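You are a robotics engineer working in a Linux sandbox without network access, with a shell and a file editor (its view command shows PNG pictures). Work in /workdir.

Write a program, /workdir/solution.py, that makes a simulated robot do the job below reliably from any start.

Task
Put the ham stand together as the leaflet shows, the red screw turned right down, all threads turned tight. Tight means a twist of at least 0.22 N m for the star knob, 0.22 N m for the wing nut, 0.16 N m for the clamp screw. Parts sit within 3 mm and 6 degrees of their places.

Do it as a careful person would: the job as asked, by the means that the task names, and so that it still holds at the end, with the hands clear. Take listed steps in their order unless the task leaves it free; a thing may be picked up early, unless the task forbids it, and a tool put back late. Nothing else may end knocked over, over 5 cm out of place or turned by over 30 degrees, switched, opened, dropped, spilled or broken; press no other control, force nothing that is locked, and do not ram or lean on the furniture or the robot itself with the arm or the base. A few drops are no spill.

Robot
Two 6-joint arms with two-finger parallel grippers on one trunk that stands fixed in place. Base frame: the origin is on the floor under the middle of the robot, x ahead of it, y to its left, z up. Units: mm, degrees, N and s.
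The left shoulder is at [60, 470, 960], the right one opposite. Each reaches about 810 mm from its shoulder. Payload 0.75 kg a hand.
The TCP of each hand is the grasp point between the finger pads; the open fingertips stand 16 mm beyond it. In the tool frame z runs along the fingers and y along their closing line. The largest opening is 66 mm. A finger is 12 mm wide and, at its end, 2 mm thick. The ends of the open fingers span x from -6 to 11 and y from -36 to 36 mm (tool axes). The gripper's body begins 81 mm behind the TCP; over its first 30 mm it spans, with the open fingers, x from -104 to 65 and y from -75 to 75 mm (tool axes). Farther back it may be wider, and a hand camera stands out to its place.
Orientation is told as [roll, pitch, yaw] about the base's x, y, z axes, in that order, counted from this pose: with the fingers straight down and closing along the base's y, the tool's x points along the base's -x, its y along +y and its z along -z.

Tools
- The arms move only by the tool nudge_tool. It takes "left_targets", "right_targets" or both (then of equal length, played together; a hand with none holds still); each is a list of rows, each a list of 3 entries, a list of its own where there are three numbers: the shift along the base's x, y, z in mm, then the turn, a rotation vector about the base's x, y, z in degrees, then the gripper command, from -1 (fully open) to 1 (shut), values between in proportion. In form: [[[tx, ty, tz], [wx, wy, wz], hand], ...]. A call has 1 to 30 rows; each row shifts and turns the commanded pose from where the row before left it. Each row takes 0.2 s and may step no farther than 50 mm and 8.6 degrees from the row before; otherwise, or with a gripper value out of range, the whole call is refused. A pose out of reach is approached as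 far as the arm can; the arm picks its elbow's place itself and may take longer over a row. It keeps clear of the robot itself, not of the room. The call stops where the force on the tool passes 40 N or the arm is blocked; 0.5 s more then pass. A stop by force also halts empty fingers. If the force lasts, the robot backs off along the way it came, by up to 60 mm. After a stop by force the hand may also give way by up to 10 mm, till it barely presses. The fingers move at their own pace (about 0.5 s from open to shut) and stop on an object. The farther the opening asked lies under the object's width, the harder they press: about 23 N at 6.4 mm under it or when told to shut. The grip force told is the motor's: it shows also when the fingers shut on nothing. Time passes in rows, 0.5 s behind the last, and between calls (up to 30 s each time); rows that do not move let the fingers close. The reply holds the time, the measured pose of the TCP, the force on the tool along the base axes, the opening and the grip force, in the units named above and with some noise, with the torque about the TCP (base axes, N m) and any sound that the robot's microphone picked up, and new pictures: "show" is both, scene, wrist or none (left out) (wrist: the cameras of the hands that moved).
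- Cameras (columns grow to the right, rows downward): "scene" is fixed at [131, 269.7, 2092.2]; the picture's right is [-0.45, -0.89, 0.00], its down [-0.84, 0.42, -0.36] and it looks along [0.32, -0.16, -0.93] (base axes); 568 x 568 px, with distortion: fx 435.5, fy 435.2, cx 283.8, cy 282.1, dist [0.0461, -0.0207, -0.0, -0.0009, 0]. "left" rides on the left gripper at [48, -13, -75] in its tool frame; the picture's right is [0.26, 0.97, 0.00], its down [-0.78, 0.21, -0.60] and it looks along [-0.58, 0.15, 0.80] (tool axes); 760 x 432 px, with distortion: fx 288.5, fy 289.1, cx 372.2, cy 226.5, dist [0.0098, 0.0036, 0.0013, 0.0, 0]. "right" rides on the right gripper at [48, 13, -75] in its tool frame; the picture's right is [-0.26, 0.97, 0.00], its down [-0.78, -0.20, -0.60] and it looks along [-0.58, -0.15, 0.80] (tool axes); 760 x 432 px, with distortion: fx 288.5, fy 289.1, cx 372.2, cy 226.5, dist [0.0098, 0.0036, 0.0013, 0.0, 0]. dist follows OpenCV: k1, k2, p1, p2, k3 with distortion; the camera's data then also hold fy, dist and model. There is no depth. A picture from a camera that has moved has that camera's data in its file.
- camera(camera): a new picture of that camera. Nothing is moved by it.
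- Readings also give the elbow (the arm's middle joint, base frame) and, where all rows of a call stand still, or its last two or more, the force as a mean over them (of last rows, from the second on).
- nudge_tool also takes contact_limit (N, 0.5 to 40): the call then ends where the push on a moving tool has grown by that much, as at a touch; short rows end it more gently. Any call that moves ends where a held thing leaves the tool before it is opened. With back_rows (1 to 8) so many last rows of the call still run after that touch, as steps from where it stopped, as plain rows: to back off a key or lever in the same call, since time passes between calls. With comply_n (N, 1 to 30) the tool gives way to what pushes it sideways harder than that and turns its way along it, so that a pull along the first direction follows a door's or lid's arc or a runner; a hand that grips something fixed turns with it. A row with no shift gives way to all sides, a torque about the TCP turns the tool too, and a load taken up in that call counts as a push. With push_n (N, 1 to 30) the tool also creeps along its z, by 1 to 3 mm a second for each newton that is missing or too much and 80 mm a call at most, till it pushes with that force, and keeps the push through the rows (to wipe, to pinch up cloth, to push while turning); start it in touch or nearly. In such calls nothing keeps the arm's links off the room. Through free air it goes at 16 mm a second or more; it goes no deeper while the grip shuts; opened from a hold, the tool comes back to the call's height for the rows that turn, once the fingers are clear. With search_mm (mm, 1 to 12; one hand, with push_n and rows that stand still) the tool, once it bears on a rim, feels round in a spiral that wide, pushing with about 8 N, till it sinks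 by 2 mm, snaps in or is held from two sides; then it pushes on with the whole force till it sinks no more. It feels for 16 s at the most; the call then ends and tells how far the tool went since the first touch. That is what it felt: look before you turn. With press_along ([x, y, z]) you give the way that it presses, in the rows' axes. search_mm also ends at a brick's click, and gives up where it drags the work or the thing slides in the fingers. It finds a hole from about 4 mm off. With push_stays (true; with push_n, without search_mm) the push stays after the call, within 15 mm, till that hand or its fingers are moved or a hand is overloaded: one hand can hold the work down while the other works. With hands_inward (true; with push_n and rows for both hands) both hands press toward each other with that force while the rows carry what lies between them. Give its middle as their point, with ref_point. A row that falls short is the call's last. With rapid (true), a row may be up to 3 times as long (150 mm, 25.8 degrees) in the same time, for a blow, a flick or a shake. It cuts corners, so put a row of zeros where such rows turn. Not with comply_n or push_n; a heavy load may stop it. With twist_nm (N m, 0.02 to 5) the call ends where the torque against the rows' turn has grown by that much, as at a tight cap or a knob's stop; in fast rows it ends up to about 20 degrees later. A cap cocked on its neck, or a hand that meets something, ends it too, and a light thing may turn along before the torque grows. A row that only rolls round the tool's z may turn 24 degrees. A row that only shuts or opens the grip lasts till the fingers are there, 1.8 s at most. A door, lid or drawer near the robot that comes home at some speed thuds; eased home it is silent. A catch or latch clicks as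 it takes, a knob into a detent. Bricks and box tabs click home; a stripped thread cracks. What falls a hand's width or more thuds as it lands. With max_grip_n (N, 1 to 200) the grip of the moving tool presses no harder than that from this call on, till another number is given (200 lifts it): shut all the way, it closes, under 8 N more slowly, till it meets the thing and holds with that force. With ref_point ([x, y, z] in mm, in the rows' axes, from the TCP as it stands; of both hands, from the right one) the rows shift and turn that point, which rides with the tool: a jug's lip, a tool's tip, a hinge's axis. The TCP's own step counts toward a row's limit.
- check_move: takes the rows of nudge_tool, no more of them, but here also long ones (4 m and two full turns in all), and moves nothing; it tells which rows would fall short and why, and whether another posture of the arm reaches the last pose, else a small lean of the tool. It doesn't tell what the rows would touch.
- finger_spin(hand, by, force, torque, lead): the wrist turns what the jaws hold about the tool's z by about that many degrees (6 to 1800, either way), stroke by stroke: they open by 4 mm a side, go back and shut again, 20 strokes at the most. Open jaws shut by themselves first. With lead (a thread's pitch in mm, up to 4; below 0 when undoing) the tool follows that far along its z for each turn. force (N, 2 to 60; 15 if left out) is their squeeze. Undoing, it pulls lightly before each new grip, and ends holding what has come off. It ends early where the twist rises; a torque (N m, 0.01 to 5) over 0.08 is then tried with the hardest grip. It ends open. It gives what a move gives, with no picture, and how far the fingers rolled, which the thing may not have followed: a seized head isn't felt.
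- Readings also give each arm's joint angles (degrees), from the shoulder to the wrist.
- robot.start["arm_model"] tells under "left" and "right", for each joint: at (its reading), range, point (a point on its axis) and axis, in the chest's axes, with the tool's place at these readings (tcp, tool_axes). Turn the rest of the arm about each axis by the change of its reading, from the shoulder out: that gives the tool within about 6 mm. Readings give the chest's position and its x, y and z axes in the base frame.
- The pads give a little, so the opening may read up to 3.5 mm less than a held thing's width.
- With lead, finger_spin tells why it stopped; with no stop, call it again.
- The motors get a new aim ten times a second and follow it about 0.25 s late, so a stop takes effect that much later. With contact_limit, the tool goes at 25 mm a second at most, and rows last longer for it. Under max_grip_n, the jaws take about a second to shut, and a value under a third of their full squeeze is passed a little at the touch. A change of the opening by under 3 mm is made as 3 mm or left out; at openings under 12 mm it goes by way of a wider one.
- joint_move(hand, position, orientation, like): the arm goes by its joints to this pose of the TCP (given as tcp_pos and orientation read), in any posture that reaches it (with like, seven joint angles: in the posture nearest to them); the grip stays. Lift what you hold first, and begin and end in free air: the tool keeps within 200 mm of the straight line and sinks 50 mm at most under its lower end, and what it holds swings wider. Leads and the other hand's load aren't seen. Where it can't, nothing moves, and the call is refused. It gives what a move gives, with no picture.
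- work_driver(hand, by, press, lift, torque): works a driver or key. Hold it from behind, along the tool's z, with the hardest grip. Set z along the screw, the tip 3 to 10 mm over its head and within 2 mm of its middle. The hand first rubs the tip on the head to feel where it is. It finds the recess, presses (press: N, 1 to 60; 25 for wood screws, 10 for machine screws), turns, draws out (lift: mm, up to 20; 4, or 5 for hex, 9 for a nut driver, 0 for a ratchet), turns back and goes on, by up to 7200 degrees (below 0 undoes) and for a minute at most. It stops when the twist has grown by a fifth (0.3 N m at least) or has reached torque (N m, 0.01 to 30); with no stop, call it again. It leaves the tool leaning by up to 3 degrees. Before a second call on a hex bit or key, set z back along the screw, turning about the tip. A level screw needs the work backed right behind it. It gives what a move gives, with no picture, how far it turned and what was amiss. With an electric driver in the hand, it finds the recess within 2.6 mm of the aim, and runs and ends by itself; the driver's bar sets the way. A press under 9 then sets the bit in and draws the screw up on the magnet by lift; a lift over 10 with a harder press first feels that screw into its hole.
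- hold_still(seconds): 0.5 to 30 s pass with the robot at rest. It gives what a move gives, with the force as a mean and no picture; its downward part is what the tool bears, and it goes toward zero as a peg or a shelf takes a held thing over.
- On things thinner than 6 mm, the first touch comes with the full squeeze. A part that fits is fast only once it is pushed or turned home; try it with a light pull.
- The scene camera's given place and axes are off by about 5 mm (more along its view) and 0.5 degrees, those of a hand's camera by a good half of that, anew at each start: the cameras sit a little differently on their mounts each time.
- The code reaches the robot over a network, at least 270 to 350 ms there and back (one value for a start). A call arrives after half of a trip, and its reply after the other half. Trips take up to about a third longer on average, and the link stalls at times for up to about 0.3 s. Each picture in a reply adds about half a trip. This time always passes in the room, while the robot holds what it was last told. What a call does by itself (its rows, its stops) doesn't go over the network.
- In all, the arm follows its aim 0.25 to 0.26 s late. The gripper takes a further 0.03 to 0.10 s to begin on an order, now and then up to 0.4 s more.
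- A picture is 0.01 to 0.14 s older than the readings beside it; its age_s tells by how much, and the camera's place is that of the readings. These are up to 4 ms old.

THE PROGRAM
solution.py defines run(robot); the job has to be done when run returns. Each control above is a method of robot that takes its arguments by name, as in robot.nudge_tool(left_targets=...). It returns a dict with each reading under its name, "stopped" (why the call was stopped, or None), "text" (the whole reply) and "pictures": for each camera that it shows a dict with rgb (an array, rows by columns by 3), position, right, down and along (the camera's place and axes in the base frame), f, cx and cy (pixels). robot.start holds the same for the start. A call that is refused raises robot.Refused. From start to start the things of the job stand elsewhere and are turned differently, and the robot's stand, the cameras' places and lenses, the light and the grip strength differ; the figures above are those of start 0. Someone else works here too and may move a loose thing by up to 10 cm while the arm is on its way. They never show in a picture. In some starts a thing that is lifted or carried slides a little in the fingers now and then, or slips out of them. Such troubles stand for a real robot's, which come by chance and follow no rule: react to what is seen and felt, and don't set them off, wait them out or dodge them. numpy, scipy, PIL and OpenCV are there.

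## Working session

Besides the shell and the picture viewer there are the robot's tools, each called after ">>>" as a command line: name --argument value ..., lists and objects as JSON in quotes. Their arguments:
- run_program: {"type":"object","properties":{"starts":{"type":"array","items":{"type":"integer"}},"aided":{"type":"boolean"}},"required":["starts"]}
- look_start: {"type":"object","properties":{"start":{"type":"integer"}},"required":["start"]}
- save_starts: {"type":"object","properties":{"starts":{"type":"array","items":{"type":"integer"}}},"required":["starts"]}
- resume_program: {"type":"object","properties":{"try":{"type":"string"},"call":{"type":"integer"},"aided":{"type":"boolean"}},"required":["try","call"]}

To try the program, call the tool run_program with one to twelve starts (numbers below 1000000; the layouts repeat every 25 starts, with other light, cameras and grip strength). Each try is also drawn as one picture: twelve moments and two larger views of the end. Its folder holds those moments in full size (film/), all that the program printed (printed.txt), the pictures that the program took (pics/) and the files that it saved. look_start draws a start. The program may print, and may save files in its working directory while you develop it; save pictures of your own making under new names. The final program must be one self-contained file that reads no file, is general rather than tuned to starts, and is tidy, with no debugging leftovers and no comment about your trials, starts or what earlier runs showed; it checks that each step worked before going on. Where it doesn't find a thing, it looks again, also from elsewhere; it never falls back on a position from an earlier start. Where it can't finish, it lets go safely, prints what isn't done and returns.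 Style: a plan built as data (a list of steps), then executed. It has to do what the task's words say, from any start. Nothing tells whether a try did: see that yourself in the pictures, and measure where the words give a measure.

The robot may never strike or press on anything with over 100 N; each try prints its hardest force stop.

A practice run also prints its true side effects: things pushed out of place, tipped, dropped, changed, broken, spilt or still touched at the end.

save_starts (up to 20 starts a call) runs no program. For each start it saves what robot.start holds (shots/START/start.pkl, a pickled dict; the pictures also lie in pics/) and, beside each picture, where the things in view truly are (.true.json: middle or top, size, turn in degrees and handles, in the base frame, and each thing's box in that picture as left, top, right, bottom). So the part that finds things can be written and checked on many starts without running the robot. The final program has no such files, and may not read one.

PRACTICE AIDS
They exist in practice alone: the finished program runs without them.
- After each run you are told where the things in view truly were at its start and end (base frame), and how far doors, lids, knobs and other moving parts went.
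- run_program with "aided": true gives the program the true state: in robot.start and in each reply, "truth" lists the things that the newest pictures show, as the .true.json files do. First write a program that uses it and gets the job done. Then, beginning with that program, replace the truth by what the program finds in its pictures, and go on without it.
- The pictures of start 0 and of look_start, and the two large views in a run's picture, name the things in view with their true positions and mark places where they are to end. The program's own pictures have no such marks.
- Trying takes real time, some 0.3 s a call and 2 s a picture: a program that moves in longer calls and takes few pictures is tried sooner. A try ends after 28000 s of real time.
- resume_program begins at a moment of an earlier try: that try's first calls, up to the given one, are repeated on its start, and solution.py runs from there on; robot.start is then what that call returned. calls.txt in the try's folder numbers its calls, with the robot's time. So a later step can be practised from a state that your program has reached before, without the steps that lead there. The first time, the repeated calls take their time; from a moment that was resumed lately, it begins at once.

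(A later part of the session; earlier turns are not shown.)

```bash
cd /workdir && cat src/00_head.py src/10_geometry.py src/20_shapes.py
```

```text
import base64
import io
import itertools
import lzma
from contextlib import suppress
from dataclasses import dataclass, field
from functools import cache, cached_property

import cv2
import numpy as np
from scipy.linalg import block_diag
from scipy.spatial import ConvexHull
from scipy.spatial.transform import Rotation
from scipy.special import expit, softmax

# ---------------------------------------------------------------------------------------------
# Geometry. Poses are 4 x 4 matrices; lengths are mm. The world frame lies on the counter under
# the middle of the stand's board, x across the board away from the robot, y along it, z up.
# ---------------------------------------------------------------------------------------------
EX, EY, EZ = np.eye(3)
norm = np.linalg.norm


def unit(v):
    return v / np.maximum(norm(v, axis=-1, keepdims=True), 1e-12)


def turn(vector):
    """The rotation matrix of a rotation vector in degrees."""
    return cv2.Rodrigues(np.radians(np.asarray(vector, float)))[0]


def turn_vector(rotation):
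    return np.degrees(Rotation.from_matrix(rotation[..., :3, :3]).as_rotvec())


def pose(position=(0, 0, 0), rotation=np.eye(3)):
    matrix = np.eye(4)
    matrix[:3, :3], matrix[:3, 3] = rotation, position
    return matrix


def spun(axis, degrees):
    return pose(rotation=turn(np.asarray(axis, float) * degrees))


def inverse(matrix):
    return pose(-matrix[:3, :3].T @ matrix[:3, 3], matrix[:3, :3].T)


def apply(matrix, points):
    return np.asarray(points, float) @ matrix[:3, :3].T + matrix[:3, 3]


def shifted(matrix, offset):
    moved = matrix.copy()
    moved[..., :3, 3] += offset
    return moved


def backed(tool, distance):
    """A tool drawn back along its fingers."""
    return shifted(tool, -distance * tool[..., :3, 2])


def about(point, vector):
    """The motion that turns the world about a point by a rotation vector."""
    rotation = turn(vector)
    return pose(point - rotation @ point, rotation)


def blend(first, second, share):
    rotation = turn(share * turn_vector(second[:3, :3] @ first[:3, :3].T)) @ first[:3, :3]
    return pose(first[:3, 3] + share * (second[:3, 3] - first[:3, 3]), rotation)


def angle(a, b):
    return np.degrees(np.arccos(np.clip(np.sum(unit(a) * unit(b), axis=-1), -1, 1)))


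def swing(a, b):
    """The shortest rotation vector that takes direction a to direction b."""
    axis = np.cross(a, b)
    if norm(axis) < 1e-9:
        axis = np.cross(a, EX if abs(a[0]) < 0.9 else EY)
    return unit(axis) * angle(a, b)


def heading(direction):
    return np.degrees(np.arctan2(direction[1], direction[0]))


def wrap(degrees, period=360):
    return (degrees + period / 2) % period - period / 2


def box(xs, ys, zs):
    return np.array(list(itertools.product(xs, ys, zs)), float)


def lathe(profile, at=(0, 0), sides=28):
    """A convex body of revolution from (radius, height) pairs."""
    a = np.arange(sides) * 2 * np.pi / sides
    grow = 2 / (1 + np.cos(np.pi / sides))
    return np.concatenate([np.c_[at[0] + grow * r * np.cos(a), at[1] + grow * r * np.sin(a), np.full(sides, z)]
                           for r, z in profile])


def plate(outline, half):
    """A convex outline in the x-z plane, extruded to both sides along y."""
    return np.array([(x, y, z) for x, z in outline for y in (-half, half)], float)


def prism(outline, low, high):
    return np.array([(x, y, z) for x, y in outline for z in (low, high)], float)


def rounded(half_x, half_y, radius):
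    a = np.radians(np.arange(0, 91, 22.5))
    return [(sx * (half_x - radius + radius * np.cos(t)), sy * (half_y - radius + radius * np.sin(t)))
            for sx in (-1, 1) for sy in (-1, 1) for t in a]


def copies(piece, count):
    return [apply(spun(EZ, 360 * k / count), piece) for k in range(count)]


def star(tip, valley, low, high):
    """A six-lobed grip."""
    edge = [(0, tip), (6, tip - 0.12 * (tip - valley)), (14, tip - 0.5 * (tip - valley)), (30, valley)]
    lobe = [(r * np.cos(np.radians(a)), s * r * np.sin(np.radians(a))) for a, r in edge for s in (-1, 1)]
    return copies(prism(lobe + [(0, 0)], low, high), 6)


def bore(x, radius, z, up, y=0.0):
    """The mouth of a round hole: its rim and the way it faces."""
    return lathe([(radius, z)], (x, y)), up * EZ


def through(xs, radius, height):
    return [bore(x, radius, z, up) for x in xs for z, up in ((0, -1), (height, 1))]


def planes_of(piece):
    planes = ConvexHull(piece).equations
    return planes[np.unique(planes.round(5), axis=0, return_index=True)[1]]


def edges_of(piece, spacing):
    """Short stretches of a convex piece's edges: the middle, the stretch and the two faces' planes of each."""
    hull, rows = ConvexHull(piece), []
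    for face, k in itertools.product(range(len(hull.simplices)), range(3)):
        other = hull.neighbors[face, k]
        if other > face and hull.equations[face, :3] @ hull.equations[other, :3] < 0.99999:
            rows += [np.r_[row, hull.equations[face], hull.equations[other]]
                     for row in stretches(*piece[np.delete(hull.simplices[face], k)], spacing)]
    return np.array(rows)


def stretches(start, stop, spacing):
    count = int(norm(stop - start) / spacing) + 1
    return [np.r_[start + (stop - start) * (k + 0.5) / count, (stop - start) / count] for k in range(count)]


def skin(pieces, spacing):
    """Points that cover the surfaces of convex pieces, their corners among them."""
    points = [np.vstack(pieces)]
    for piece in pieces:
        for a, b, c in piece[ConvexHull(piece).simplices]:
            steps = int(2 * max(norm(b - a), norm(c - a), norm(c - b)) / spacing) + 1
            u, v = np.mgrid[:steps + 1, :steps + 1].reshape(2, -1) / steps
            points.append((a + np.outer(u, b - a) + np.outer(v, c - a))[u + v < 1.0001])
    points = np.vstack(points)
    return points[np.unique(np.floor(points / spacing), axis=0, return_index=True)[1]]


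def carry(poses, points):
    """Points as each of many poses places them."""
    return np.swapaxes(poses[..., :3, :3] @ points.T + poses[..., :3, 3:], -1, -2)


def cross_matrix(vectors):
    return -np.cross(vectors[..., None, :], np.eye(3))


# ---------------------------------------------------------------------------------------------
# The kit. A part's frame has its origin in the middle of its underside and z up as it is built in.
# ---------------------------------------------------------------------------------------------
@dataclass
class Shape:
    """A union of convex pieces."""
    pieces: list
    mouths: list = field(default_factory=list)
    symmetry: int = 1       # turns about z that leave it the same; 0 for a round thing
    flips: bool = False     # whether it is the same upside down
    hollow: tuple = (0, 0)  # half the size of a cavity that is open at the top

    def __post_init__(self):
        self.corners = np.vstack(self.pieces)
        self.planes = [planes_of(piece) for piece in self.pieces]
        self.low, self.high = self.corners.min(0), self.corners.max(0)
        self.middle = (self.low + self.high) / 2
        self.radius = norm(self.corners - self.middle, axis=1).max()

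    @cached_property
    def bulk(self):
        """The middle of its volume."""
        return np.average([piece.mean(0) for piece in self.pieces], axis=0,
                          weights=[ConvexHull(piece).volume for piece in self.pieces])

    @cached_property
    def skin(self):
        points = skin(self.pieces, 4.0)
        return points[(abs(points[:, :2]) >= self.hollow).any(1) | (points[:, 2] < 2)]

    @cached_property
    def edges(self):
        return np.vstack([edges_of(piece, 1.5 + self.radius / 40) for piece in self.pieces])

    @cached_property
    def rims(self):
        """Short stretches of the mouths' rims: the middle, the stretch, the way out of the hole and the way it faces."""
        rows = [np.r_[row, unit(row[:3] - rim.mean(0)), facing] for rim, facing in self.mouths
                for a, b in zip(rim, np.roll(rim, -1, 0)) for row in stretches(a, b, 2.5)]
        return np.reshape(rows, (-1, 12))

    def hit(self, origin, rays):
        """How far along each ray from one point the shape is met."""
        nearest = np.full(len(rays), np.inf)
        for planes in self.planes:
            slope = rays @ planes[:, :3].T
            reach = -(planes[:, :3] @ origin + planes[:, 3]) / np.where(abs(slope) < 1e-9, 1e-9, slope)
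            enter, leave = np.where(slope < -1e-9, reach, 0).max(1), np.where(slope >= -1e-9, reach, np.inf).min(1)
            nearest = np.where(enter < leave, np.minimum(nearest, enter), nearest)
        return nearest

    def distance(self, points):
        """How far points lie outside the shape (below zero: inside), at least."""
        return np.min([(points @ p[:, :3].T + p[:, 3]).max(-1) for p in self.planes], axis=0)


def square_mouth(half_x, half_y, z, y=0.0):
    return np.array([(1, 1, 0), (-1, 1, 0), (-1, -1, 0), (1, -1, 0)]) * (half_x, half_y, 0) + (0.0, y, z), EZ


WING = [(6, 1), (11.4, 1.7), (18.3, 8.5), (20, 15), (18, 19), (13, 19.6), (7.2, 10)]
PARTS = {
    'ring': Shape([lathe([(19, 0), (19, 10)])], through([0], 4.6, 10), 0, True),
    'column': Shape([lathe([(15, 0), (15, 12), (12, 14.5)]),
                     lathe([(12, 14.5), (13.6, 22), (15, 30), (14.4, 40), (12.9, 52), (12.5, 65)]),
                     lathe([(12.5, 65), (15, 68), (15, 80)])], through([0], 4.6, 80), 0),
    'sleeve': Shape([lathe([(9, 0), (9, 30)])], through([0], 4.6, 30), 0, True),
    'yoke': Shape(copies(plate([(64, 0), (64, 28), (32, 28), (9, 11), (9, 0)], 13), 2)
                  + [box((-9, 9), (-13, 13), (0, 11))], through([-48, 48], 4.8, 28), 2),
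    'bar': Shape([box((-64, 64), (-13, 13), (0, 12))],
                 through([-48, 48], 4.8, 12) + through([0], 4.3, 12), 2, True),
    'knob': Shape([lathe([(9, 0), (9, 16.3)])] + star(17, 13.2, 16.3, 27), [bore(0, 4.3, 0, -1)], 6),
    'screw': Shape([lathe([(3.1, 0), (3.9, 0.8), (3.9, 24.5)]), lathe([(8, 24.5), (8, 32.8)])]
                   + star(15, 11.2, 32.8, 43.1), [], 6),
    'foot': Shape([box((-60, 60), (-22, 22), (0, 8)), box((-12, 12), (-12, 12), (8, 28))],
                  through([-44, 44], 4.8, 8) + [square_mouth(6.5, 6.5, 28)], 2),
    'nut': Shape([lathe([(8, 0), (8, 10)])] + copies(plate(WING, 1.4), 2), through([0], 4.2, 10), 2),
    'cradle': Shape([box((-6, 6), (-6, 6), (0, 25))]
                    + copies(plate([(0, 24), (50, 51), (48, 55), (0, 30)], 18.5), 2), [], 2),
    'dish': Shape([np.vstack([prism(rounded(55, 28, 7), 4, 18), prism(rounded(52, 25, 6), 0, 0)])], [], 2, hollow=(52.5, 25.5)),
    'pin': Shape([lathe([(5, 0), (6, 1), (6, 59), (5, 60)])], [], 0, True),
}

# The ways a part may be found lying, as the direction in its frame that points up.
UP, DOWN, SIDE = (0, 0, 1), (0, 0, -1), (0, 1, 0)
LIES = {'ring': [UP, SIDE], 'column': [UP, DOWN, SIDE], 'sleeve': [UP, SIDE], 'yoke': [UP, DOWN, SIDE],
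        'bar': [UP, SIDE], 'knob': [UP, DOWN, SIDE], 'screw': [UP, DOWN, SIDE, (1, 1, 0)], 'foot': [UP, DOWN, SIDE, (1, 0, -4)],
        'nut': [UP, DOWN, SIDE, (1, 1.7, 0), (-1, 1.7, 0)], 'cradle': [UP, DOWN, SIDE, (-1.1, 0, 1)],
        'dish': [UP], 'pin': [UP, SIDE]}


def attitudes(kind, ups, step):
    """The distinct rotations, so many degrees apart, in which one of these directions of a part points up."""
    found, symmetry = [], PARTS[kind].symmetry
    for up in unit(np.array(ups, float)):
        period = 360 if abs(up[2]) < 1 else 360 / symmetry if symmetry else step
        found += [turn(yaw * EZ) @ turn(swing(up, EZ)) for yaw in np.arange(0, period, step)]
    return found


MAT_TOP, DECK = 8.0, 33.0
ROD_Y, ROD_X, ROD_TOP = 155.0, 48.0, 205.5
STUD_Y, STUD_X, STUD_TOP = -145.0, 44.0, 53.0
PIN_Y, PIN_X = -62.0, 55.0
RECESS_Y = 34.8
BOARD = Shape([box((-75, 75), (-200, 200), (MAT_TOP, DECK))],
              [bore(x, 6.6, DECK, 1, PIN_Y) for x in (-PIN_X, PIN_X)] + [square_mouth(29, 56, DECK, RECESS_Y)])
RODS, STUDS = ([lathe([(4, DECK), (4, top - 0.8), (3.2, top)], (side * x, y), 20) for side in (-1, 1)]
               for x, y, top in ((ROD_X, ROD_Y, ROD_TOP), (STUD_X, STUD_Y, STUD_TOP)))
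POSTS = Shape(RODS + STUDS)
LEAFLET = Shape([plate([(-96.5, 0), (-95.5, 0), (53, 260), (52, 260)], 210)])     # its printed face
LEAFLET_STAND = plate([(-98, 0), (98, 0), (52, 266)], 212)

# One finger of a shut gripper, and the rest of the hand, in the tool's frame.
FINGER = [np.vstack([box((-2, 8.5), (0, 2), (16,)), box((-24, 21), (5, 27), (-45,))]),
          np.vstack([plate([(15 + 14 * np.cos(a), -53 + 14 * np.sin(a)) for a in np.radians(range(-30, 111, 20))], 10)
                     + (0, 15.5, 0), box((-35, 17), (6, 25), (-74,)), box((-30,), (5, 27), (-45,))])]
HAND_BODY = [box((-30, 22), (-75, 75), (-108, -76)), box((22, 65), (-24, 24), (-108, -73)),
             box((-125, -57), (-21, 21), (-145, -90)), box((-57, 12), (-21, 21), (-140, -108)),
             lathe([(36, -137), (36, -215)], sides=12)]


def fingers(opening):
    return [(piece + (0, opening / 2, 0)) * (1, side, 1) for side in (-1, 1) for piece in FINGER]
```

```bash
cd /workdir && cat src/30_arm.py src/35_room.py
```

```text
# ---------------------------------------------------------------------------------------------
# The arms. Joint angles are degrees, poses here are told from the shoulder.
# ---------------------------------------------------------------------------------------------
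ELBOW_OUT, UPPER_ARM, FOREARM, HAND = 60.0, 300.0, 300.0, 199.8
SHOULDERS = {'left': np.array([60.0, 470.0, 960.0]), 'right': np.array([60.0, -470.0, 960.0])}
JOINT_LOW = np.array([-170, -95, 24, -165, 12, -168.0])
JOINT_HIGH = np.array([170, 67, 160, 165, 123, 168.0])
FINGERS_DOWN = np.diag([-1.0, 1.0, -1.0])
WIDEST = 66.0
COUNTER = 900.0


def hinge(axis, degrees):
    """Rotation matrices about the base's y (axis 1) or z (axis 2) for an array of angles."""
    c, s = np.cos(np.radians(degrees)), np.sin(np.radians(degrees))
    i, j = (axis + 1) % 3, (axis + 2) % 3
    matrix = np.zeros(np.shape(degrees) + (3, 3))
    matrix[..., axis, axis], matrix[..., i, i], matrix[..., j, j] = 1, c, c
    matrix[..., i, j], matrix[..., j, i] = -s, s
    return matrix


def links(joints):
    """The elbow's and the wrist's place and the tool's rotation."""
    q = np.moveaxis(np.asarray(joints, float), -1, 0)
    upper = hinge(2, q[0]) @ hinge(1, q[1])
    fore = upper @ hinge(1, q[2])
    elbow = upper @ np.array([ELBOW_OUT, 0, UPPER_ARM])
    return elbow, elbow + FOREARM * fore[..., 2], fore @ hinge(2, q[3]) @ hinge(1, q[4]) @ hinge(2, q[5])


def forward(joints):
    _, wrist, rotation = links(joints)
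    tool = np.zeros(wrist.shape[:-1] + (4, 4))
    tool[..., :3, :3], tool[..., :3, 3], tool[..., 3, 3] = rotation, wrist + HAND * rotation[..., 2], 1
    return tool


def backward(tool):
    """The joint angles for tool poses, elbow up; out of reach, the elbow's angle is below its range."""
    wrist = tool[..., :3, 3] - HAND * tool[..., :3, 2]
    upper, lead = np.hypot(ELBOW_OUT, UPPER_ARM), np.arctan2(ELBOW_OUT, UPPER_ARM)
    bend = np.arccos(np.clip((np.sum(wrist ** 2, -1) - upper ** 2 - FOREARM ** 2) / (2 * upper * FOREARM), -1, 1))
    waist = np.degrees(np.arctan2(wrist[..., 1], wrist[..., 0]))
    shoulder = np.degrees(np.arctan2(np.hypot(wrist[..., 0], wrist[..., 1]), wrist[..., 2]) - lead
                          - np.arctan2(FOREARM * np.sin(bend), upper + FOREARM * np.cos(bend)))
    elbow = np.degrees(bend + lead)
    w = np.swapaxes(hinge(2, waist) @ hinge(1, shoulder + elbow), -1, -2) @ tool[..., :3, :3]
    hand = np.degrees([np.arctan2(w[..., 1, 2], w[..., 0, 2]), np.arccos(np.clip(w[..., 2, 2], -1, 1)),
                       np.arctan2(w[..., 2, 1], -w[..., 2, 0])])
    return np.stack([waist, shoulder, elbow, *hand], -1)


def leeway(joints):
    """How many degrees the joint that is nearest to the end of its working range has left."""
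    return np.minimum(joints - JOINT_LOW, JOINT_HIGH - joints).min(-1)


def aim(bearing, tilt, roll=0.0):
    """The tool's rotation with the fingers leaning out of the vertical toward a bearing."""
    return hinge(2, bearing) @ hinge(1, -np.asarray(tilt)) @ FINGERS_DOWN @ hinge(2, -np.asarray(roll))


def droop(joints):
    """How far the soft joints give way to the arm's weight, and the friction that holds each back."""
    elbow, wrist, rotation = links(joints)
    q = np.moveaxis(np.asarray(joints, float), -1, 0)
    hand, fore = wrist + HAND / 2 * rotation[..., 2], (elbow + wrist) / 2
    upper = 0.4 * elbow + 0.7 * fore + 0.9 * hand
    lower = 0.7 * fore + 0.9 * hand - 1.6 * elbow
    outward = hinge(2, q[0])[..., 0]
    shoulder, bend, none = np.sum(upper * outward, -1) / 102, np.sum(lower * outward, -1) / 102, 0 * q[0]
    pitch_axis = (hinge(2, q[0]) @ hinge(1, q[1] + q[2]) @ hinge(2, q[3]))[..., 1]
    load = np.cross(hand - wrist, -EZ) * 0.9 / 102
    sag = [none, 0.16 * shoulder, 0.17 * bend, 0.8 * np.sum(load * unit(wrist - elbow), -1),
           0.3 * np.sum(load * pitch_axis, -1), none]
    friction = [none + 0.28, 0.15 + 0.06 * abs(shoulder), none + 0.45, none + 0.13, none + 0.11, none + 0.22]
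    return np.stack(sag, -1), np.stack(friction, -1)


class Arm:
    """One arm: its readings, its calibration and the rows that move it."""

    def __init__(self, robot, side):
        self.robot, self.side = robot, side
        self.read(robot.start)
        self.base = pose(SHOULDERS[side])       # the shoulder in the world
        self.offsets = np.zeros(6)              # true joint angles less their readings
        self.given_mount = inverse(forward(self.joints)) @ self.camera_pose(robot.start['pictures'][side])
        self.mount = self.given_mount           # the camera in the tool's frame
        self.way = np.zeros(6)                  # the way that each joint has last moved
        self.aimed = self.joints - 0.75 * droop(self.joints)[0]
        self.width = self.opening
        self.hand = 1 if side == 'left' else -1
        self.parked = backward(pose([190, 0, 200], aim(0, 0))) + 60 * self.hand * np.eye(6)[0]

    def read(self, reply):
        side = self.side
        rotation = Rotation.from_euler('xyz', reply[side + '_orientation'], degrees=True).as_matrix()
        self.joints = backward(pose(reply[side + '_tcp_pos'] - SHOULDERS[side], rotation @ FINGERS_DOWN))
        self.opening = reply[side + '_opening']
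        self.force, self.torque = np.array(reply[side + '_ft_force']), np.array(reply[side + '_wrist_torque'])

    def camera_pose(self, picture):
        return shifted(picture_pose(picture), -SHOULDERS[self.side])

    def place(self, joints):
        """Where the tool truly is at these readings."""
        return self.base @ forward(joints + self.offsets)

    def solve(self, tool):
        return backward(inverse(self.base) @ tool) - self.offsets

    @property
    def tool(self):
        return self.place(self.joints)

    def send(self, aims, wait=False, **options):
        """Commands joint angles as rows, after waiting for the fingers if told so; tells whether they all ran."""
        last, grip = forward(self.aimed), float(np.clip(1 - 2 * self.width / WIDEST, -1, 1))
        rows = [[[0, 0, 0], [0, 0, 0], grip]] * wait
        for joints in aims:
            goal = forward(joints)
            shift, spin = goal[:3, 3] - last[:3, 3], turn_vector(goal[:3, :3] @ last[:3, :3].T)
            count = int(max(norm(shift) / 49, norm(spin) / 8.5)) + 1
            rows += [[(shift / count).tolist(), (spin / count).tolist(), grip]] * count
            last, self.aimed = goal, joints
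        for first in range(0, len(rows), 30):
            reply = self.robot.nudge_tool(**{self.side + '_targets': rows[first:first + 30]}, **options)
            self.read(reply)
            if reply['stopped']:
                self.way[:] = 0
                self.anchor()
                return False
        return True

    def anchor(self):
        """In free air: takes the readings as the result of what was last commanded."""
        sag, friction = droop(self.joints)
        self.aimed = self.joints - sag + friction * self.way

    def follow(self, path, free=True, **options):
        """Goes along joint angles, leading each joint by its sag and its friction."""
        path, reached, ways = np.asarray(path), self.joints.copy(), []
        for joints in path:
            moves = abs(joints - reached) > 0.08
            self.way[moves], reached[moves] = np.sign(joints - reached)[moves], joints[moves]
            ways.append(self.way.copy())
        sag, friction = droop(path)
        done = self.send(path - sag + friction * ways, **options)
        if free:
            self.anchor()
        return done

    def travel(self, stops, **options):
        """Goes by the joints through some postures, easing off at the end."""
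        path = [self.joints]
        for stop in stops:
            start = path[-1]
            count = int(max(norm((forward(stop) - forward(start))[:3, 3]) / 40, norm(stop - start) / 11)) + 1
            path += [start + (stop - start) * k / count for k in range(1, count + 1)]
        ending = [path[-2] + (path[-1] - path[-2]) * share for share in (0.6, 0.9, 1.0)]
        return self.follow(path[1:-1] + ending, **options)

    def slide(self, goal, pace=12.0, **options):
        """Moves the tool straight to a pose, so many mm a row."""
        start = self.tool
        spin = norm(turn_vector(goal[:3, :3] @ start[:3, :3].T))
        count = int(max(norm(goal[:3, 3] - start[:3, 3]) / pace, spin / 6)) + 1
        shares = np.r_[np.arange(1, count), count - 0.3, count] / count
        return self.follow(self.solve(np.array([blend(start, goal, share) for share in shares])), **options)

    def wrist_fix(self, joints, points, goals, weights):
        """Joint angles, changed at the wrist alone, that bring some points of the tool nearest to their goals."""
        placed = carry(self.place(joints + np.r_[np.zeros((1, 6)), 0.1 * np.eye(6)[3:]]), points) @ weights
        slope = (placed[1:] - placed[0]).reshape(3, -1) / 0.1
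        step = np.linalg.solve(slope @ slope.T + 0.1 * np.eye(3), slope @ (goals @ weights - placed[0]).ravel())
        return joints + np.r_[0, 0, 0, step]

    def trim(self, goal, points, weights, tolerance=0.4):
        """Makes up for what friction has left undone, with the finer joints of the wrist where these are enough."""
        goals = apply(goal, points)

        def miss(joints):
            return norm((apply(self.place(joints), points) - goals) @ weights, axis=1).max()

        for _ in range(6):
            if miss(self.joints) > tolerance:
                fixed = self.wrist_fix(self.joints, points, goals, weights)
                self.follow([fixed if miss(fixed) < 0.85 * tolerance else self.solve(goal)])

    def relax(self):
        """Takes the push off what the hand touches."""
        self.way[:] = 0
        self.follow([self.joints], free=False)

    def grip(self, width):
        self.width = width
        self.send([], wait=True)

    def look(self):
        picture = self.robot.camera(camera=self.side)['pictures'][self.side]
        return View(picture, self, backward(self.camera_pose(picture) @ inverse(self.given_mount)))


# ---------------------------------------------------------------------------------------------
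# What stands in the way.
# ---------------------------------------------------------------------------------------------
MAT = box((-110, 110), (-550, 550), (0, MAT_TOP))
WORKPLACE = [box((-134, 460), (-880, 880), (-30, 0)), MAT]
FITTINGS = ([lathe([(4.5, 0), (4.5, 19)], (70, y)) for y in (270, 340, 410, 470)]
            + [box((-22, 25), (y - 5, y + 5), (0, 16)) for y in (495, 445, -285, -335)]
            + [box((53, 87), (-414, -251), (0, 33)), box((54, 86), (-501, -469), (0, 25))]
            + [box((-86, -75), (y - 15, y + 15), (0, 25)) for y in (-115, 115)]
            + [box((-15, 15), (y - 5.5, y + 5.5), (0, 25)) for y in (-205.5, 205.5)])
CLUTTER = [box((395, 460), (-880, 880), (0, 330)), box((320, 400), (90, 880), (0, 330)),
           box((-130, 110), (600, 880), (0, 4)), box((-80, 60), (615, 880), (0, 35)), box((170, 330), (715, 880), (0, 35)),
           box((158, 330), (454, 690), (0, 16)), box((198, 330), (480, 660), (0, 55)), box((186, 330), (260, 434), (0, 16)),
           box((155, 262), (133, 206), (0, 33)), box((160, 400), (-880, -685), (0, 25)), lathe([(72, 0), (72, 73)], (27, -690)),
           prism([(222, -530), (240, -680), (400, -680), (400, -505)], 0, 200)]
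FURNITURE = Shape([MAT] + FITTINGS[4:10])
FINGER_SKIN = np.vstack([skin([np.vstack([FINGER[0][:4], (FINGER[0][:4] + FINGER[0][4:]) / 2])], 3.0),
                         skin(FINGER, 7.0)])
BODY_SKIN = skin(HAND_BODY, 11.0)
BODY_MARGIN = 5.0


def finger_skin(opening):
    return np.vstack([(FINGER_SKIN + (0, opening / 2, 0)) * (1, side, 1) for side in (-1, 1)])


class Relief:
    """Solids as seen from above: the height of what stands on each square millimetre."""
    CORNER, SIZE = np.array([-260, -880]), np.array([720, 1760])
    REACHES = (0, 1, 2, 4, 7, 12, 20)
    LINK_RADIUS = 42

    def __init__(self, solids, ground=None):
        top = np.full(self.SIZE, -400, np.float32) if ground is None else ground.top.copy()
        for solid in solids:
            self.stamp(top, solid)
        self.top, self.spread = top, None

    def stamp(self, top, solid):
        low = np.clip(np.floor(solid.min(0)[:2]) - self.CORNER, 0, self.SIZE).astype(int)
        high = np.clip(np.ceil(solid.max(0)[:2]) + 1 - self.CORNER, 0, self.SIZE).astype(int)
        x, y = np.ogrid[low[0]:high[0], low[1]:high[1]]
        roof, floor = np.inf, -np.inf
        for a, b, c, d in planes_of(solid):
            height = -(a * (x + self.CORNER[0]) + b * (y + self.CORNER[1]) + d - 0.3) / (c if abs(c) > 1e-6 else 1e-6)
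            roof, floor = (np.minimum(roof, height), floor) if c > -1e-6 else (roof, np.maximum(floor, height))
        patch = top[low[0]:high[0], low[1]:high[1]]
        np.maximum(patch, np.where(roof >= floor, roof - 0.3, -400), out=patch)

    def levels(self):
        """The relief, widened by each of the reaches and by the radius of the arm's links."""
        if self.spread is None:
            level, self.spread = np.round(self.top * 10).astype(np.int16), []
            for reach in range(self.REACHES[-1] + 1):
                if reach in self.REACHES:
                    self.spread.append(level.ravel())
                level = cv2.dilate(level, cv2.getStructuringElement((cv2.MORPH_CROSS, cv2.MORPH_RECT)[reach % 2], (3, 3)))
            side = 2 * (self.LINK_RADIUS - self.REACHES[-1]) - 9
            self.spread.append(cv2.dilate(level, np.ones((side, side), np.uint8)).ravel())
        return self.spread

    def cells(self, points):
        x = np.clip((points[..., 0] + (0.5 - self.CORNER[0])).astype(np.int32), 0, self.SIZE[0] - 1)
        y = np.clip((points[..., 1] + (0.5 - self.CORNER[1])).astype(np.int32), 0, self.SIZE[1] - 1)
        return x * self.SIZE[1] + y

    def height(self, points, reach=0):
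        return self.levels()[self.REACHES.index(reach)][self.cells(np.asarray(points))] / 10

    def clearance(self, poses, points):
        """The room, up to 20 mm, that is left round some points in each of many poses (below zero: they touch)."""
        levels, rooms = self.levels(), []
        for some in np.array_split(np.float32(poses), len(poses) // 100 + 1):
            placed = carry(some, np.float32(points))
            cells, z = self.cells(placed), 10 * placed[..., 2]
            room = np.full(z.shape, float(self.REACHES[-1]), np.float32)
            near = z < levels[-2][cells] + 10 * self.REACHES[-1]
            cells, z = cells[near], z[near]
            gaps = [reach ** 2 + (np.maximum(z - level[cells], 0) / 10) ** 2 for reach, level in zip(self.REACHES, levels[1:-1])]
            room[near] = np.minimum(np.sqrt(np.min(gaps, axis=0)), (z - levels[0][cells]) / 10)
            rooms.append(room.min(-1))
        return np.concatenate(rooms)

    def room_for(self, arm, joints, points=None):
        """The clearance of an arm in each of some postures, with these points (tool frame) beside its body."""
        tools = arm.place(joints)
        elbow, wrist, _ = links(joints + arm.offsets)
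        line = apply(arm.base, elbow[:, None] + (wrist - elbow)[:, None] * np.linspace(0, 1, 12)[:, None])
        room = np.minimum((line[..., 2] - self.levels()[-1][self.cells(line)] / 10).min(-1) - self.LINK_RADIUS,
                          self.clearance(tools, BODY_SKIN) - BODY_MARGIN)
        return room if points is None else np.minimum(room, self.clearance(tools, points))


@cache
def ground():
    return Relief(WORKPLACE + BOARD.pieces)


@cache
def furnishings():
    return Relief(FITTINGS + CLUTTER)


class Room:
    """The ground, which the fingertips may come close to, and the things on it, which they should not."""

    def __init__(self, solids):
        self.things = Relief(solids, furnishings())
        self.whole = Relief([], ground())
        np.maximum(self.whole.top, self.things.top, out=self.whole.top)

    def risk(self, arm, tools, opening):
        """How bad each of these tool poses is: infinite if out of reach or in touch with something."""
        joints, points = arm.solve(tools), finger_skin(opening)
        risk = np.where(leeway(joints) > 0, 3 * np.exp(-abs(leeway(joints)) / 4), np.inf)
        for measure, least, weight, fade in ((lambda some: ground().clearance(tools[some], points), 0.8, 3, 1.5),
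                                             (lambda some: self.whole.room_for(arm, joints[some]), 0, 5, 3),
                                             (lambda some: self.things.clearance(tools[some], points), 0.8, 10, 2.5)):
            some = np.isfinite(risk)
            if some.any():
                room = measure(some)
                risk[some] += np.where(room > least, weight * np.exp(-abs(room) / fade), np.inf)
        return risk

    def risk_along(self, arm, stages, opening):
        """The worst risk that each of some tools meets in going through stages."""
        risk = np.zeros(len(stages[0]))
        for tools in stages:
            risk[leeway(arm.solve(tools)) <= 0] = np.inf
        for tools in stages:
            some = np.isfinite(risk)
            risk[some] = np.maximum(risk[some], self.risk(arm, tools[some], opening))
        return risk
```

```bash
cd /workdir && cat src/38_net.py src/40_camera.py src/55_fit.py
```

```text
# ---------------------------------------------------------------------------------------------
# A small U-net tells for each 2 x 2 pixels what they show, and whether it is the mouth of a hole.
# ---------------------------------------------------------------------------------------------
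LABELS = ['nothing', *PARTS, 'board', 'post', 'leaflet', 'hole']


@cache
def network():
    """Its layers as (kernel, bias). Each stored filter serves four times, a quarter turn further each time."""
    stream, arrays, layers = io.BytesIO(lzma.decompress(base64.b85decode(''.join(WEIGHTS.split())))), [], []
    while header := stream.read(20):
        *sizes, scale = np.frombuffer(header, np.float32)
        arrays.append(scale * np.frombuffer(stream.read(int(np.prod(sizes))), np.int8).reshape(np.array(sizes, int)))
    for kernel, bias in zip(arrays[::2], arrays[1::2]):
        if bias.size == len(LABELS):
            layers.append((np.tile(kernel, (4, 1)), bias[0]))
        else:
            turned = [np.rot90(np.roll(kernel, k * kernel.shape[2] // 4 * bool(layers), 2), k) for k in range(4)]
            layers.append((np.concatenate(turned, 3), np.tile(bias[0], 4)))
    return layers


def segment(rgb, masked):
    """For each label a picture of half the size: its chance, from 0 to 255."""
    layers = iter(network())

    def convolve(x, stride=1):
        kernel, bias = next(layers)
        margin, (height, width, _) = (len(kernel) - stride) // 2, x.shape
        wide, total = np.pad(x, ((margin, margin), (margin, margin), (0, 0))), 0
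        for i, j in np.ndindex(kernel.shape[:2]):
            total += wide[i:i + height:stride, j:j + width:stride] @ kernel[i, j]
        return total + bias

    def block(x):
        return x + convolve(np.maximum(convolve(x / np.sqrt(np.mean(x * x, 2, keepdims=True) + 0.1)), 0))

    def doubled(x):
        return cv2.resize(x, None, fx=2, fy=2)

    rows, columns = masked.shape
    colours = np.log((rgb + 12.0) / 100) @ [(0.55, 4, -2.5), (0.55, -4, -2.5), (0.55, 0, 5)]
    x = np.tile(np.float32([0, 0, 0, 1]), (rows + -rows % 32, columns + -columns % 32, 1))
    x[:rows, :columns] = np.dstack([colours * (masked == 0)[..., None], masked])
    x, skips, scores = np.maximum(convolve(x, 2), 0), [], 0
    for _ in range(4):
        skips.append(x)
        x = block(convolve(np.max([x[::2, ::2], x[::2, 1::2], x[1::2, ::2], x[1::2, 1::2]], axis=0)))
    x = block(x)
    for depth in (3, 2, 1, 0):
        x = block(skips[depth] + doubled(convolve(x)))
        if depth < 3:
            scores = convolve(x) + (doubled(scores) if depth < 2 else 0)
    scores = np.moveaxis(scores[:rows // 2, :columns // 2], 2, 0)
    chances = np.concatenate([softmax(scores[:-1], axis=0), expit(scores[-1:])])
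    return dict(zip(LABELS, np.ascontiguousarray(chances * 255 + 0.5).astype(np.uint8)))


# ---------------------------------------------------------------------------------------------
# Pictures, and the calibration of an arm from the pictures of its own camera.
# ---------------------------------------------------------------------------------------------
def picture_pose(picture):
    left, _, right = np.linalg.svd(np.c_[picture['right'], picture['down'], picture['along']])
    return pose(picture['position'], left @ right)


class View:
    """A picture with its camera; a hand's camera comes with the arm and its joint angles."""

    def __init__(self, picture, arm=None, joints=None):
        self.rgb, self.arm, self.joints = picture['rgb'], arm, joints
        self.size = np.array(self.rgb.shape[1::-1])
        self.focus = np.array([picture['f'], picture.get('fy', picture['f'])])
        self.centre = np.array([picture['cx'], picture['cy']])
        self.dist = np.array(picture.get('dist', np.zeros(5)), float)
        self.opening = arm.opening if arm else 0.0
        self.pose = arm.place(joints) @ arm.mount if arm else picture_pose(picture)

    def local(self, points):
        return (points - self.pose[:3, 3]) @ self.pose[:3, :3]

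    def pixels(self, local):
        flat = np.clip(local[..., :2] / np.maximum(local[..., 2:], 1.0), -30, 30)
        k1, k2, p1, p2, k3 = self.dist
        near = np.clip(flat, -1.6, 1.6)
        r = np.minimum(np.sum(flat ** 2, -1, keepdims=True), 2.6)
        bent = flat * (1 + r * (k1 + r * (k2 + r * k3))) + 2 * near * (near @ (p2, p1))[..., None] + r * (p2, p1)
        return bent * self.focus + self.centre

    def project(self, points):
        return self.pixels(self.local(points))

    def flat(self, pixels):
        """Where pixels lie on the plane at depth one."""
        matrix = np.array([[self.focus[0], 0, self.centre[0]], [0, self.focus[1], self.centre[1]], [0, 0, 1]])
        return cv2.undistortPoints(np.array(pixels, float).reshape(-1, 1, 2), matrix, self.dist).reshape(-1, 2)

    def rays(self, pixels):
        flat = self.flat(pixels)
        return unit(np.c_[flat, np.ones(len(flat))] @ self.pose[:3, :3].T)

    @cached_property
    def covered(self):
        return self.blind(1.5)

    @cached_property
    def clear(self):
        """The pixels that lie well away from the fingers and the picture's edge."""
        return cv2.erode(1 - self.covered, np.ones((5, 5), np.uint8), borderValue=0)

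    @cached_property
    def labels(self):
        return segment(self.rgb, self.covered)

    def is_clear(self, pixels):
        column, row = np.moveaxis(np.clip(pixels + 0.5, 0, self.size - 1).astype(int), -1, 0)
        return self.clear[row, column] > 0

    def shows(self, points):
        local = self.local(points)
        return (local[..., 2] > 20) & self.is_clear(self.pixels(local))

    def chance(self, label, pixels):
        """How likely it is that a grid of pixels shows this."""
        return cv2.remap(self.labels[label], np.float32((pixels - 0.5) / 2), None, cv2.INTER_LINEAR) / 255

    def border(self, label, pixels, normals, is_rim, reach):
        """How many pixels along its normal the label's border lies from each pixel, and how much that counts."""
        steps = np.outer(reach, np.linspace(-1.5, 1.5, 31))
        lines = pixels[:, None] + normals[:, None] * steps[..., None]
        inside = np.where(is_rim[:, None], self.chance('hole', lines), self.chance(label, lines)) - 0.5
        before, after = inside[:, :-1], inside[:, 1:]
        places = steps[:, :-1] + 0.1 * reach[:, None] * before / np.maximum(before - after, 1e-6)
        places[(before <= 0) | (after > 0) | ~self.is_clear(lines[:, 1:])] = np.inf
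        offset = places[np.arange(len(places)), abs(places).argmin(1)]
        found = offset < np.inf
        return np.where(found, offset, 2 * reach * np.sign(inside[:, 15])), np.where(found, 1.0, 0.2)

    def blind(self, margin):
        """The pixels that the hand's own fingers may cover."""
        mask = np.zeros(self.size[::-1], np.uint8)
        for piece in fingers(self.opening):
            local = apply(inverse(self.arm.mount), piece)
            grown = local[:, None] + margin * box((-1, 1), (-1, 1), (0,))
            cv2.fillConvexPoly(mask, cv2.convexHull(self.pixels(grown.reshape(-1, 3)).round().astype(np.int32)), 1)
        return mask


def feature_tracks(views):
    """Spots that three or more views share: for each sighting its view, its spot and its flat position."""
    sift, found, groups = cv2.SIFT_create(2000, contrastThreshold=0.02), [], {}
    for view in views:
        keys, marks = sift.detectAndCompute(cv2.cvtColor(view.rgb, cv2.COLOR_RGB2GRAY), 1 - view.blind(4.0))
        found.append((view.flat([np.subtract(key.pt, 0.25) for key in keys]), np.sqrt(marks / marks.sum(1)[:, None])))

    def root(item):
        while groups.setdefault(item, item) != item:
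            item = groups[item]
        return item

    for i, j in itertools.combinations(range(len(views)), 2):
        likeness = found[i][1] @ found[j][1].T
        own, other, back = np.arange(len(likeness)), likeness.argmax(1), likeness.argmax(0)
        best = likeness[own, other]
        likeness[own, other] = 0
        sure = (1 - best < 0.64 * (1 - likeness.max(1))) & (back[other] == own)
        if sure.sum() < 20:
            continue
        own, other = own[sure], other[sure]
        _, fits = cv2.findEssentialMat(found[i][0][own], found[j][0][other], np.eye(3), cv2.RANSAC, 0.999, 0.0035)
        if fits is not None and fits.sum() >= 18:
            for a, b in zip(own[fits[:, 0] > 0], other[fits[:, 0] > 0]):
                groups[root((i, a))] = root((j, b))
    tracks = {}
    for item in list(groups):
        tracks.setdefault(root(item), []).append(item)
    tracks = [track for track in tracks.values() if 3 <= len(track) == len({view for view, _ in track})]
    sightings = [(view, spot, found[view][0][key]) for spot, track in enumerate(tracks) for view, key in track]
    return [np.array(column) for column in zip(*sightings)]


def summed(index, values, count):
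    total = np.zeros((count,) + values.shape[1:])
    np.add.at(total, index, values)
    return total


def calibrate(arm, views):
    """Fits the joint offsets and the camera's mount so that the views agree; returns the spots that they share."""
    seen_in, spot, flat = feature_tracks(views)
    count, spots, joints = len(views), spot.max() + 1, np.array([view.joints for view in views])
    spread = np.r_[0.01, [1.5] * 4, 4, [3] * 3, [0.35] * 3, np.tile([0.2] * 3 + [0.04] * 3, count)]
    state = np.zeros(len(spread))

    def cameras(values):
        mount = arm.given_mount @ pose(values[6:9], turn(values[9:12]))
        poses, slack = arm.base @ forward(joints + values[:6]) @ mount, values[12:].reshape(-1, 6)
        poses[:, :3, 3] += slack[:, :3]
        poses[:, :3, :3] = Rotation.from_rotvec(slack[:, 3:], degrees=True).as_matrix() @ poses[:, :3, :3]
        return poses, mount

    for scale in (30, 20, 12, 8, 5, 3, 2, 1.5, 1, 1, 0.7, 0.7, 0.7, 0.7):
        poses = cameras(state)[0]
        origin, axes = poses[seen_in, :3, 3], poses[seen_in, :3, :3]
        if scale > 1:
            ray = unit(np.einsum('nij,nj->ni', axes, np.c_[flat, np.ones(len(flat))]))
            across = np.eye(3) - ray[:, :, None] * ray[:, None]
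            firmness = summed(spot, across, spots) + 1e-9 * np.eye(3)
            points = np.linalg.solve(firmness, summed(spot, across @ origin[..., None], spots))[..., 0]
        offset = points[spot] - origin
        local = np.einsum('nji,nj->ni', axes, offset)
        depth = np.maximum(local[:, 2:], 1)
        sound = (np.linalg.eigvalsh(firmness)[:, 0] > 0.003) & (summed(spot, depth[:, 0] < 30, spots) == 0)
        error = (local[:, :2] / depth - flat) * views[0].focus[0]
        weight = (sound[spot] / (1 + np.sum(error ** 2, 1) / scale ** 2) ** 1.5 / (0.5 * scale) ** 2)[:, None, None]
        by_point = np.concatenate([np.tile(np.eye(2), (len(flat), 1, 1)), (-local[:, :2] / depth)[..., None]], 2)
        by_point = views[0].focus[0] / depth[..., None] * by_point @ np.swapaxes(axes, 1, 2)
        by_camera = np.concatenate([-by_point, np.radians(by_point @ cross_matrix(offset))], 2)
        point_t, camera_t = weight * np.swapaxes(by_point, 1, 2), weight * np.swapaxes(by_camera, 1, 2)
        point_inverse = np.linalg.inv(summed(spot, point_t @ by_point, spots) + 1e-5 * np.eye(3))
        point_pull = summed(spot, point_t @ error[..., None], spots)
        mixed = np.zeros((spots, count, 6, 3))
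        mixed[spot, seen_in] = camera_t @ by_point
        mixed = mixed.reshape(spots, -1, 3)
        reduced = mixed @ point_inverse
        normal = block_diag(*summed(seen_in, camera_t @ by_camera, count)) - np.tensordot(reduced, mixed, ((0, 2), (0, 2)))
        pull = summed(seen_in, camera_t @ error[..., None], count).ravel() - (reduced @ point_pull).sum(0)[:, 0]
        moved = [cameras(state + 0.01 * step)[0] for step in np.eye(12, len(state))]
        chain = np.column_stack([np.c_[(m - poses)[:, :3, 3], turn_vector(m @ np.linalg.inv(poses))].ravel() * 100
                                 for m in moved] + [np.eye(6 * count)])
        step = -np.linalg.solve(chain.T @ normal @ chain + np.diag(spread ** -2), chain.T @ pull + state / spread ** 2)
        state += step
        points -= (point_inverse @ (point_pull + (chain @ step @ mixed)[..., None]))[..., 0]
    poses, arm.mount = cameras(state)
    arm.offsets = state[:6]
    for view, camera in zip(views, poses):
        view.pose = camera
    return points[sound & (summed(spot, norm(error, axis=1) < 1.2, spots) >= 3)]


def level(arm, views, points):
    """Turns and shifts the arm's base so that the counter, on which most of the spots lie, is the plane z = 0."""
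    points = points[(abs(points[:, 2]) < 40) & (abs(points[:, 0] - 50) < 200)]
    terms, rng = np.c_[points[:, :2], np.ones(len(points))], np.random.default_rng(0)
    guesses = [np.linalg.lstsq(terms[some], points[some, 2], rcond=None)[0]
               for some in rng.integers(len(points), size=(400, 3))]
    plane = max(guesses, key=lambda guess: np.sum(abs(terms @ guess - points[:, 2]) < 0.8))
    for scale in (1, 0.7, 0.5, 0.5):
        weight = 1 / (1 + ((terms @ plane - points[:, 2]) / scale) ** 2)
        plane = np.linalg.lstsq(terms * weight[:, None], points[:, 2] * weight, rcond=None)[0]
    rebase(arm, views, pose(rotation=turn(swing(np.r_[-plane[:2], 1], EZ))) @ pose(-plane[2] * EZ))


def rebase(arm, views, motion):
    arm.base = motion @ arm.base
    for view in views:
        view.pose = motion @ view.pose


# ---------------------------------------------------------------------------------------------
# Finding things in pictures and fitting their outlines.
# ---------------------------------------------------------------------------------------------
def outline(shape, placement, view, blockers=()):
    """What a view should show of a shape's silhouette and rims: points, pixels, normals, lengths and which are rims."""
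    eye = apply(inverse(placement), view.pose[:3, 3])
    edges, rims = shape.edges, shape.rims
    edges = edges[(edges[:, 6:9] @ eye + edges[:, 9] > 0) != (edges[:, 10:13] @ eye + edges[:, 13] > 0)]
    rims = rims[np.sum(unit(eye - rims[:, :3]) * rims[:, 9:], 1) > 0.35]
    points, stretch = np.vstack([edges[:, :3], rims[:, :3]]), np.vstack([edges[:, 3:6], rims[:, 3:6]])
    is_rim = np.arange(len(points)) >= len(edges)
    out = unit(np.cross(points - eye, stretch))
    out *= np.sign(np.sum(out * np.vstack([edges[:, 6:9] + edges[:, 10:13], rims[:, 6:9]]), 1))[:, None]
    distance = norm(points - eye, axis=1)
    own = shape.hit(eye, unit(points + out * (distance * ~is_rim / view.focus[0])[:, None] - eye))
    points, ahead, beside = (apply(placement, points + step) for step in (0, stretch, out))
    shown = np.where(is_rim, own > distance - 1, own == np.inf) & view.shows(points)
    for other, place in blockers:
        back = inverse(place)
        origin, rays = apply(back, view.pose[:3, 3]), unit(points - view.pose[:3, 3]) @ back[:3, :3].T
        near = shown & (norm(other.middle - origin) ** 2 - (rays @ (other.middle - origin)) ** 2 < other.radius ** 2)
        if near.any():
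            shown[near] = other.hit(origin, rays[near]) > distance[near] - 2
    pixels, ahead, beside = view.project(np.array([points, ahead, beside])[:, shown])
    normals = unit((ahead - pixels)[:, ::-1] * (1, -1))
    normals *= np.sign(np.sum(normals * (beside - pixels), 1))[:, None]
    return points[shown], pixels, normals, norm(ahead - pixels, axis=1), is_rim[shown]


def misfits(model, placement, views, reach, blockers):
    """For each bit of outline: its point, the way out, how far out its border lies (mm), its trust, length and blur."""
    rows = [np.zeros((0, 10))]
    for view, (label, shape) in itertools.product(views, model.items()):
        others = [(other, placement) for other in model.values() if other is not shape]
        points, pixels, normals, length, is_rim = outline(shape, placement, view, [*blockers, *others])
        if len(points):
            local = view.local(points)
            pixel = local[:, 2] / view.focus[0]
            offset, trust = view.border(label, pixels, normals, is_rim, np.maximum(reach / pixel, 2.5))
            out = np.c_[normals, -np.sum(normals * local[:, :2], 1) / local[:, 2]] @ view.pose[:3, :3].T
            rows.append(np.c_[points, out, offset * pixel, trust, length * pixel, np.hypot(0.2, 0.5 * pixel)])
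    return np.vstack(rows)


def sinkings(shape, placement):
    """Rows like those of misfits for the corners of a shape that lie under the ground."""
    corners = apply(placement, shape.corners)
    depth = ground().height(corners[:, None] + box((-3, 3), (-3, 3), (0,))).min(1) - corners[:, 2]
    under = depth > 0.2
    return np.array([np.r_[corner, EZ, min(down, 2), 1, 60 / under.sum(), 0.4]
                     for corner, down in zip(corners[under], depth[under])]).reshape(-1, 10)


@dataclass
class Fit:
    pose: np.ndarray
    share: float        # how much of the outline lies on a border in the pictures
    length: float       # mm of outline in sight
    overlap: float = 0  # how far the silhouette and the patch with its label are the same

    @property
    def score(self):
        return (self.share + 2 * self.overlap) / 3


def refine(model, placement, views, spread, reaches=(8, 4, 2, 1.2, 1.2), blockers=(), axes=np.eye(3), grounded=False):
    """Moves a model (shapes by label) onto the pictures; spread is how far it may shift and turn along the axes."""
    start, shape = placement, next(iter(model.values()))
    prior = block_diag(axes, axes) @ np.diag(np.asarray(spread, float) ** -2) @ block_diag(axes, axes).T
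    for reach in reaches:
        seen, centre = misfits(model, placement, views, reach, blockers), apply(placement, shape.middle)
        rows = np.vstack([seen, sinkings(shape, placement)]) if grounded else seen
        slope = np.c_[rows[:, 3:6], np.radians(np.cross(rows[:, :3] - centre, rows[:, 3:6]))]
        offset, trust, length, blur = rows[:, 6:].T
        gone = np.r_[centre - apply(start, shape.middle), turn_vector(placement[:3, :3] @ start[:3, :3].T)]
        step = np.zeros(6)
        for tolerance in (1.5, 0.7, 0.4, 0.3):
            scale = np.maximum(tolerance * reach, 1.5 * blur)
            weight = trust * length / 10 / blur ** 2 / (1 + ((offset - slope @ step) / scale) ** 2)
            step = np.linalg.solve(slope.T @ (slope * weight[:, None]) + prior, slope.T @ (weight * offset) - prior @ gone)
        placement = shifted(about(centre, step[3:]) @ placement, step[:3])
    fitting, worth = (row[:len(seen)] for row in (trust / (1 + ((offset - slope @ step) / (2.5 * blur)) ** 4), length / blur))
    return Fit(placement, fitting @ worth / (worth.sum() + 1e-9), length[:len(seen)].sum())


def coverage(kind, placements, view, centre, blockers):
    """For poses of a part about a point: the areas in a view where it is and shows, is and fails to show, and shows besides."""
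    shape, eye = PARTS[kind], view.pose[:3, 3]
    across = np.linalg.svd((centre - eye)[None])[2][1:]
    grid = centre + 1.3 * shape.radius * np.moveaxis(np.mgrid[-1:1:36j, -1:1:36j], 0, -1).reshape(-1, 2) @ across
    grid = grid[view.shows(grid) & (norm(grid - centre, axis=1) < 1.3 * shape.radius)]
    if not len(grid):
        return np.zeros((len(placements), 3))

    def depths(other, place):
        return other.hit(apply(inverse(place), eye), unit(grid - eye) @ place[:3, :3])

    own, *bare = (view.chance(label, view.project(grid)[None])[0] for label in (kind, 'nothing', 'board', 'leaflet'))
    hidden = np.min([depths(*blocker) for blocker in blockers] + [np.full(len(grid), 1e6)], axis=0)
    claimed = np.any([depths(other, place) < np.inf for other, place in blockers if other is shape], axis=0)
    covers = np.array([depths(shape, placement) < hidden + 2 for placement in placements])
    return np.c_[covers @ own, covers @ (0.4 * (1 - own) + 0.6 * sum(bare)), ~covers @ (own * ~claimed)]


def judge(kind, fits, views, blockers, centre=None):
    """Some fits of one part, the best first."""
    centre = apply(fits[0].pose, PARTS[kind].middle) if centre is None else centre
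    areas = sum(coverage(kind, [fit.pose for fit in fits], view, centre, blockers) for view in views)
    for fit, area in zip(fits, areas):
        fit.overlap = area[0] / (area.sum() + 5)
    return sorted(fits, key=lambda fit: -fit.score)


def presence(kind, placement, view, blockers):
    """How much of what a view should show of a part has its label; 1 if it should show next to nothing."""
    there, missing, _ = coverage(kind, [placement], view, apply(placement, PARTS[kind].middle), blockers)[0]
    return there / (there + missing) if there + missing > 12 else 1.0


def hulls(views):
    """For each kind of part the points over the counter that the views see as such, with their votes."""
    grid = np.mgrid[-140:290:5, -720:720:5, 3:90:6].reshape(3, -1).T.astype(np.float32)
    votes, sights = np.zeros((len(grid), len(PARTS)), np.float32), np.zeros(len(grid), np.uint8)
    for view in views:
        local = view.local(grid)
        cells = np.nonzero((local[:, 2] > 20) & (norm(local, axis=1) < 750) & (abs(local[:, 0]) < 1.5 * local[:, 2]))[0]
        pixels = view.pixels(local[cells])
        clear = view.is_clear(pixels)
        cells, (column, row) = cells[clear], (pixels[clear] / 2).astype(int).T
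        bare = sum(view.labels[label] / np.float32(255) for label in ('nothing', 'board', 'leaflet'))
        evidence = np.dstack([view.labels[kind] / np.float32(255) - 0.4 * bare - 0.05 for kind in PARTS])
        votes[cells] += evidence[row, column] * np.minimum(350 / local[cells, 2:], 1.5)
        sights[cells] += 1
    votes[sights < 2] = 0
    return {kind: (grid[own > 0.2], own[own > 0.2]) for kind, own in zip(PARTS, votes.T)}


def best_views(views, point, count):
    """The nearest views that show a point, from as many sides as may be."""
    views, chosen = [view for view in views if view.shows(point + box((-8, 8), (-8, 8), (0,))).sum() > 1], []
    while views and len(chosen) < count:
        def worth(view):
            sight = point - view.pose[:3, 3]
            return min([angle(sight, point - other.pose[:3, 3]) for other in chosen] + [35]) / norm(sight) ** 2
        chosen.append(max(views, key=worth))
        views.remove(chosen[-1])
    return chosen


def identify(kind, centre, views, blockers):
    """The pose of a part whose bulk lies about a point, whichever way up it is."""
    shape, model, loose = PARTS[kind], {kind: PARTS[kind]}, (15, 15, 15, 25, 25, 25)
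    views = best_views(views, centre, 6)
    if not views:
        return Fit(pose(centre), 0, 0)
    guesses = [pose(centre - rotation @ shape.bulk, rotation) for rotation in attitudes(kind, LIES[kind], 30)]
    guesses = [shifted(guess, -min(ground().clearance(guess[None], shape.corners)[0], 0) * EZ) for guess in guesses]
    fits = [refine(model, guess, views[:3], loose, (12, 8, 5, 3), blockers, grounded=True) for guess in guesses]
    fits = [refine(model, fit.pose, views, loose, (5, 3, 2, 1.2, 1.2), blockers, grounded=True)
            for fit in judge(kind, fits, views, blockers, centre)[:5]]
    return judge(kind, fits, views, blockers)[0]


def likeliest(shape, points, votes):
    """The middle of the strongest cluster of votes."""
    centre = max(points[np.argsort(-votes)[:200]], key=lambda point: votes ** 2 @ (norm(points - point, axis=1) < 12))
    for reach in (1.5, 1.2, 1.0):
        near = norm(points - centre, axis=1) < reach * shape.radius
        centre = np.average(points[near], axis=0, weights=votes[near] ** 3 + 1e-9)
    return centre


def find_leaflet(views):
    """The pose of the leaflet's stand behind the board."""
    views = sorted(views, key=lambda view: -view.labels['leaflet'].sum(dtype=int))[:8]
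    fits = [refine({'leaflet': LEAFLET}, pose((260, y, 0)), views, (40, 60, 0.1, 0.01, 0.01, 10), (50, 30, 16, 8, 4))
            for y in (-190, -120)]
    return max(fits, key=lambda fit: fit.share).pose
```

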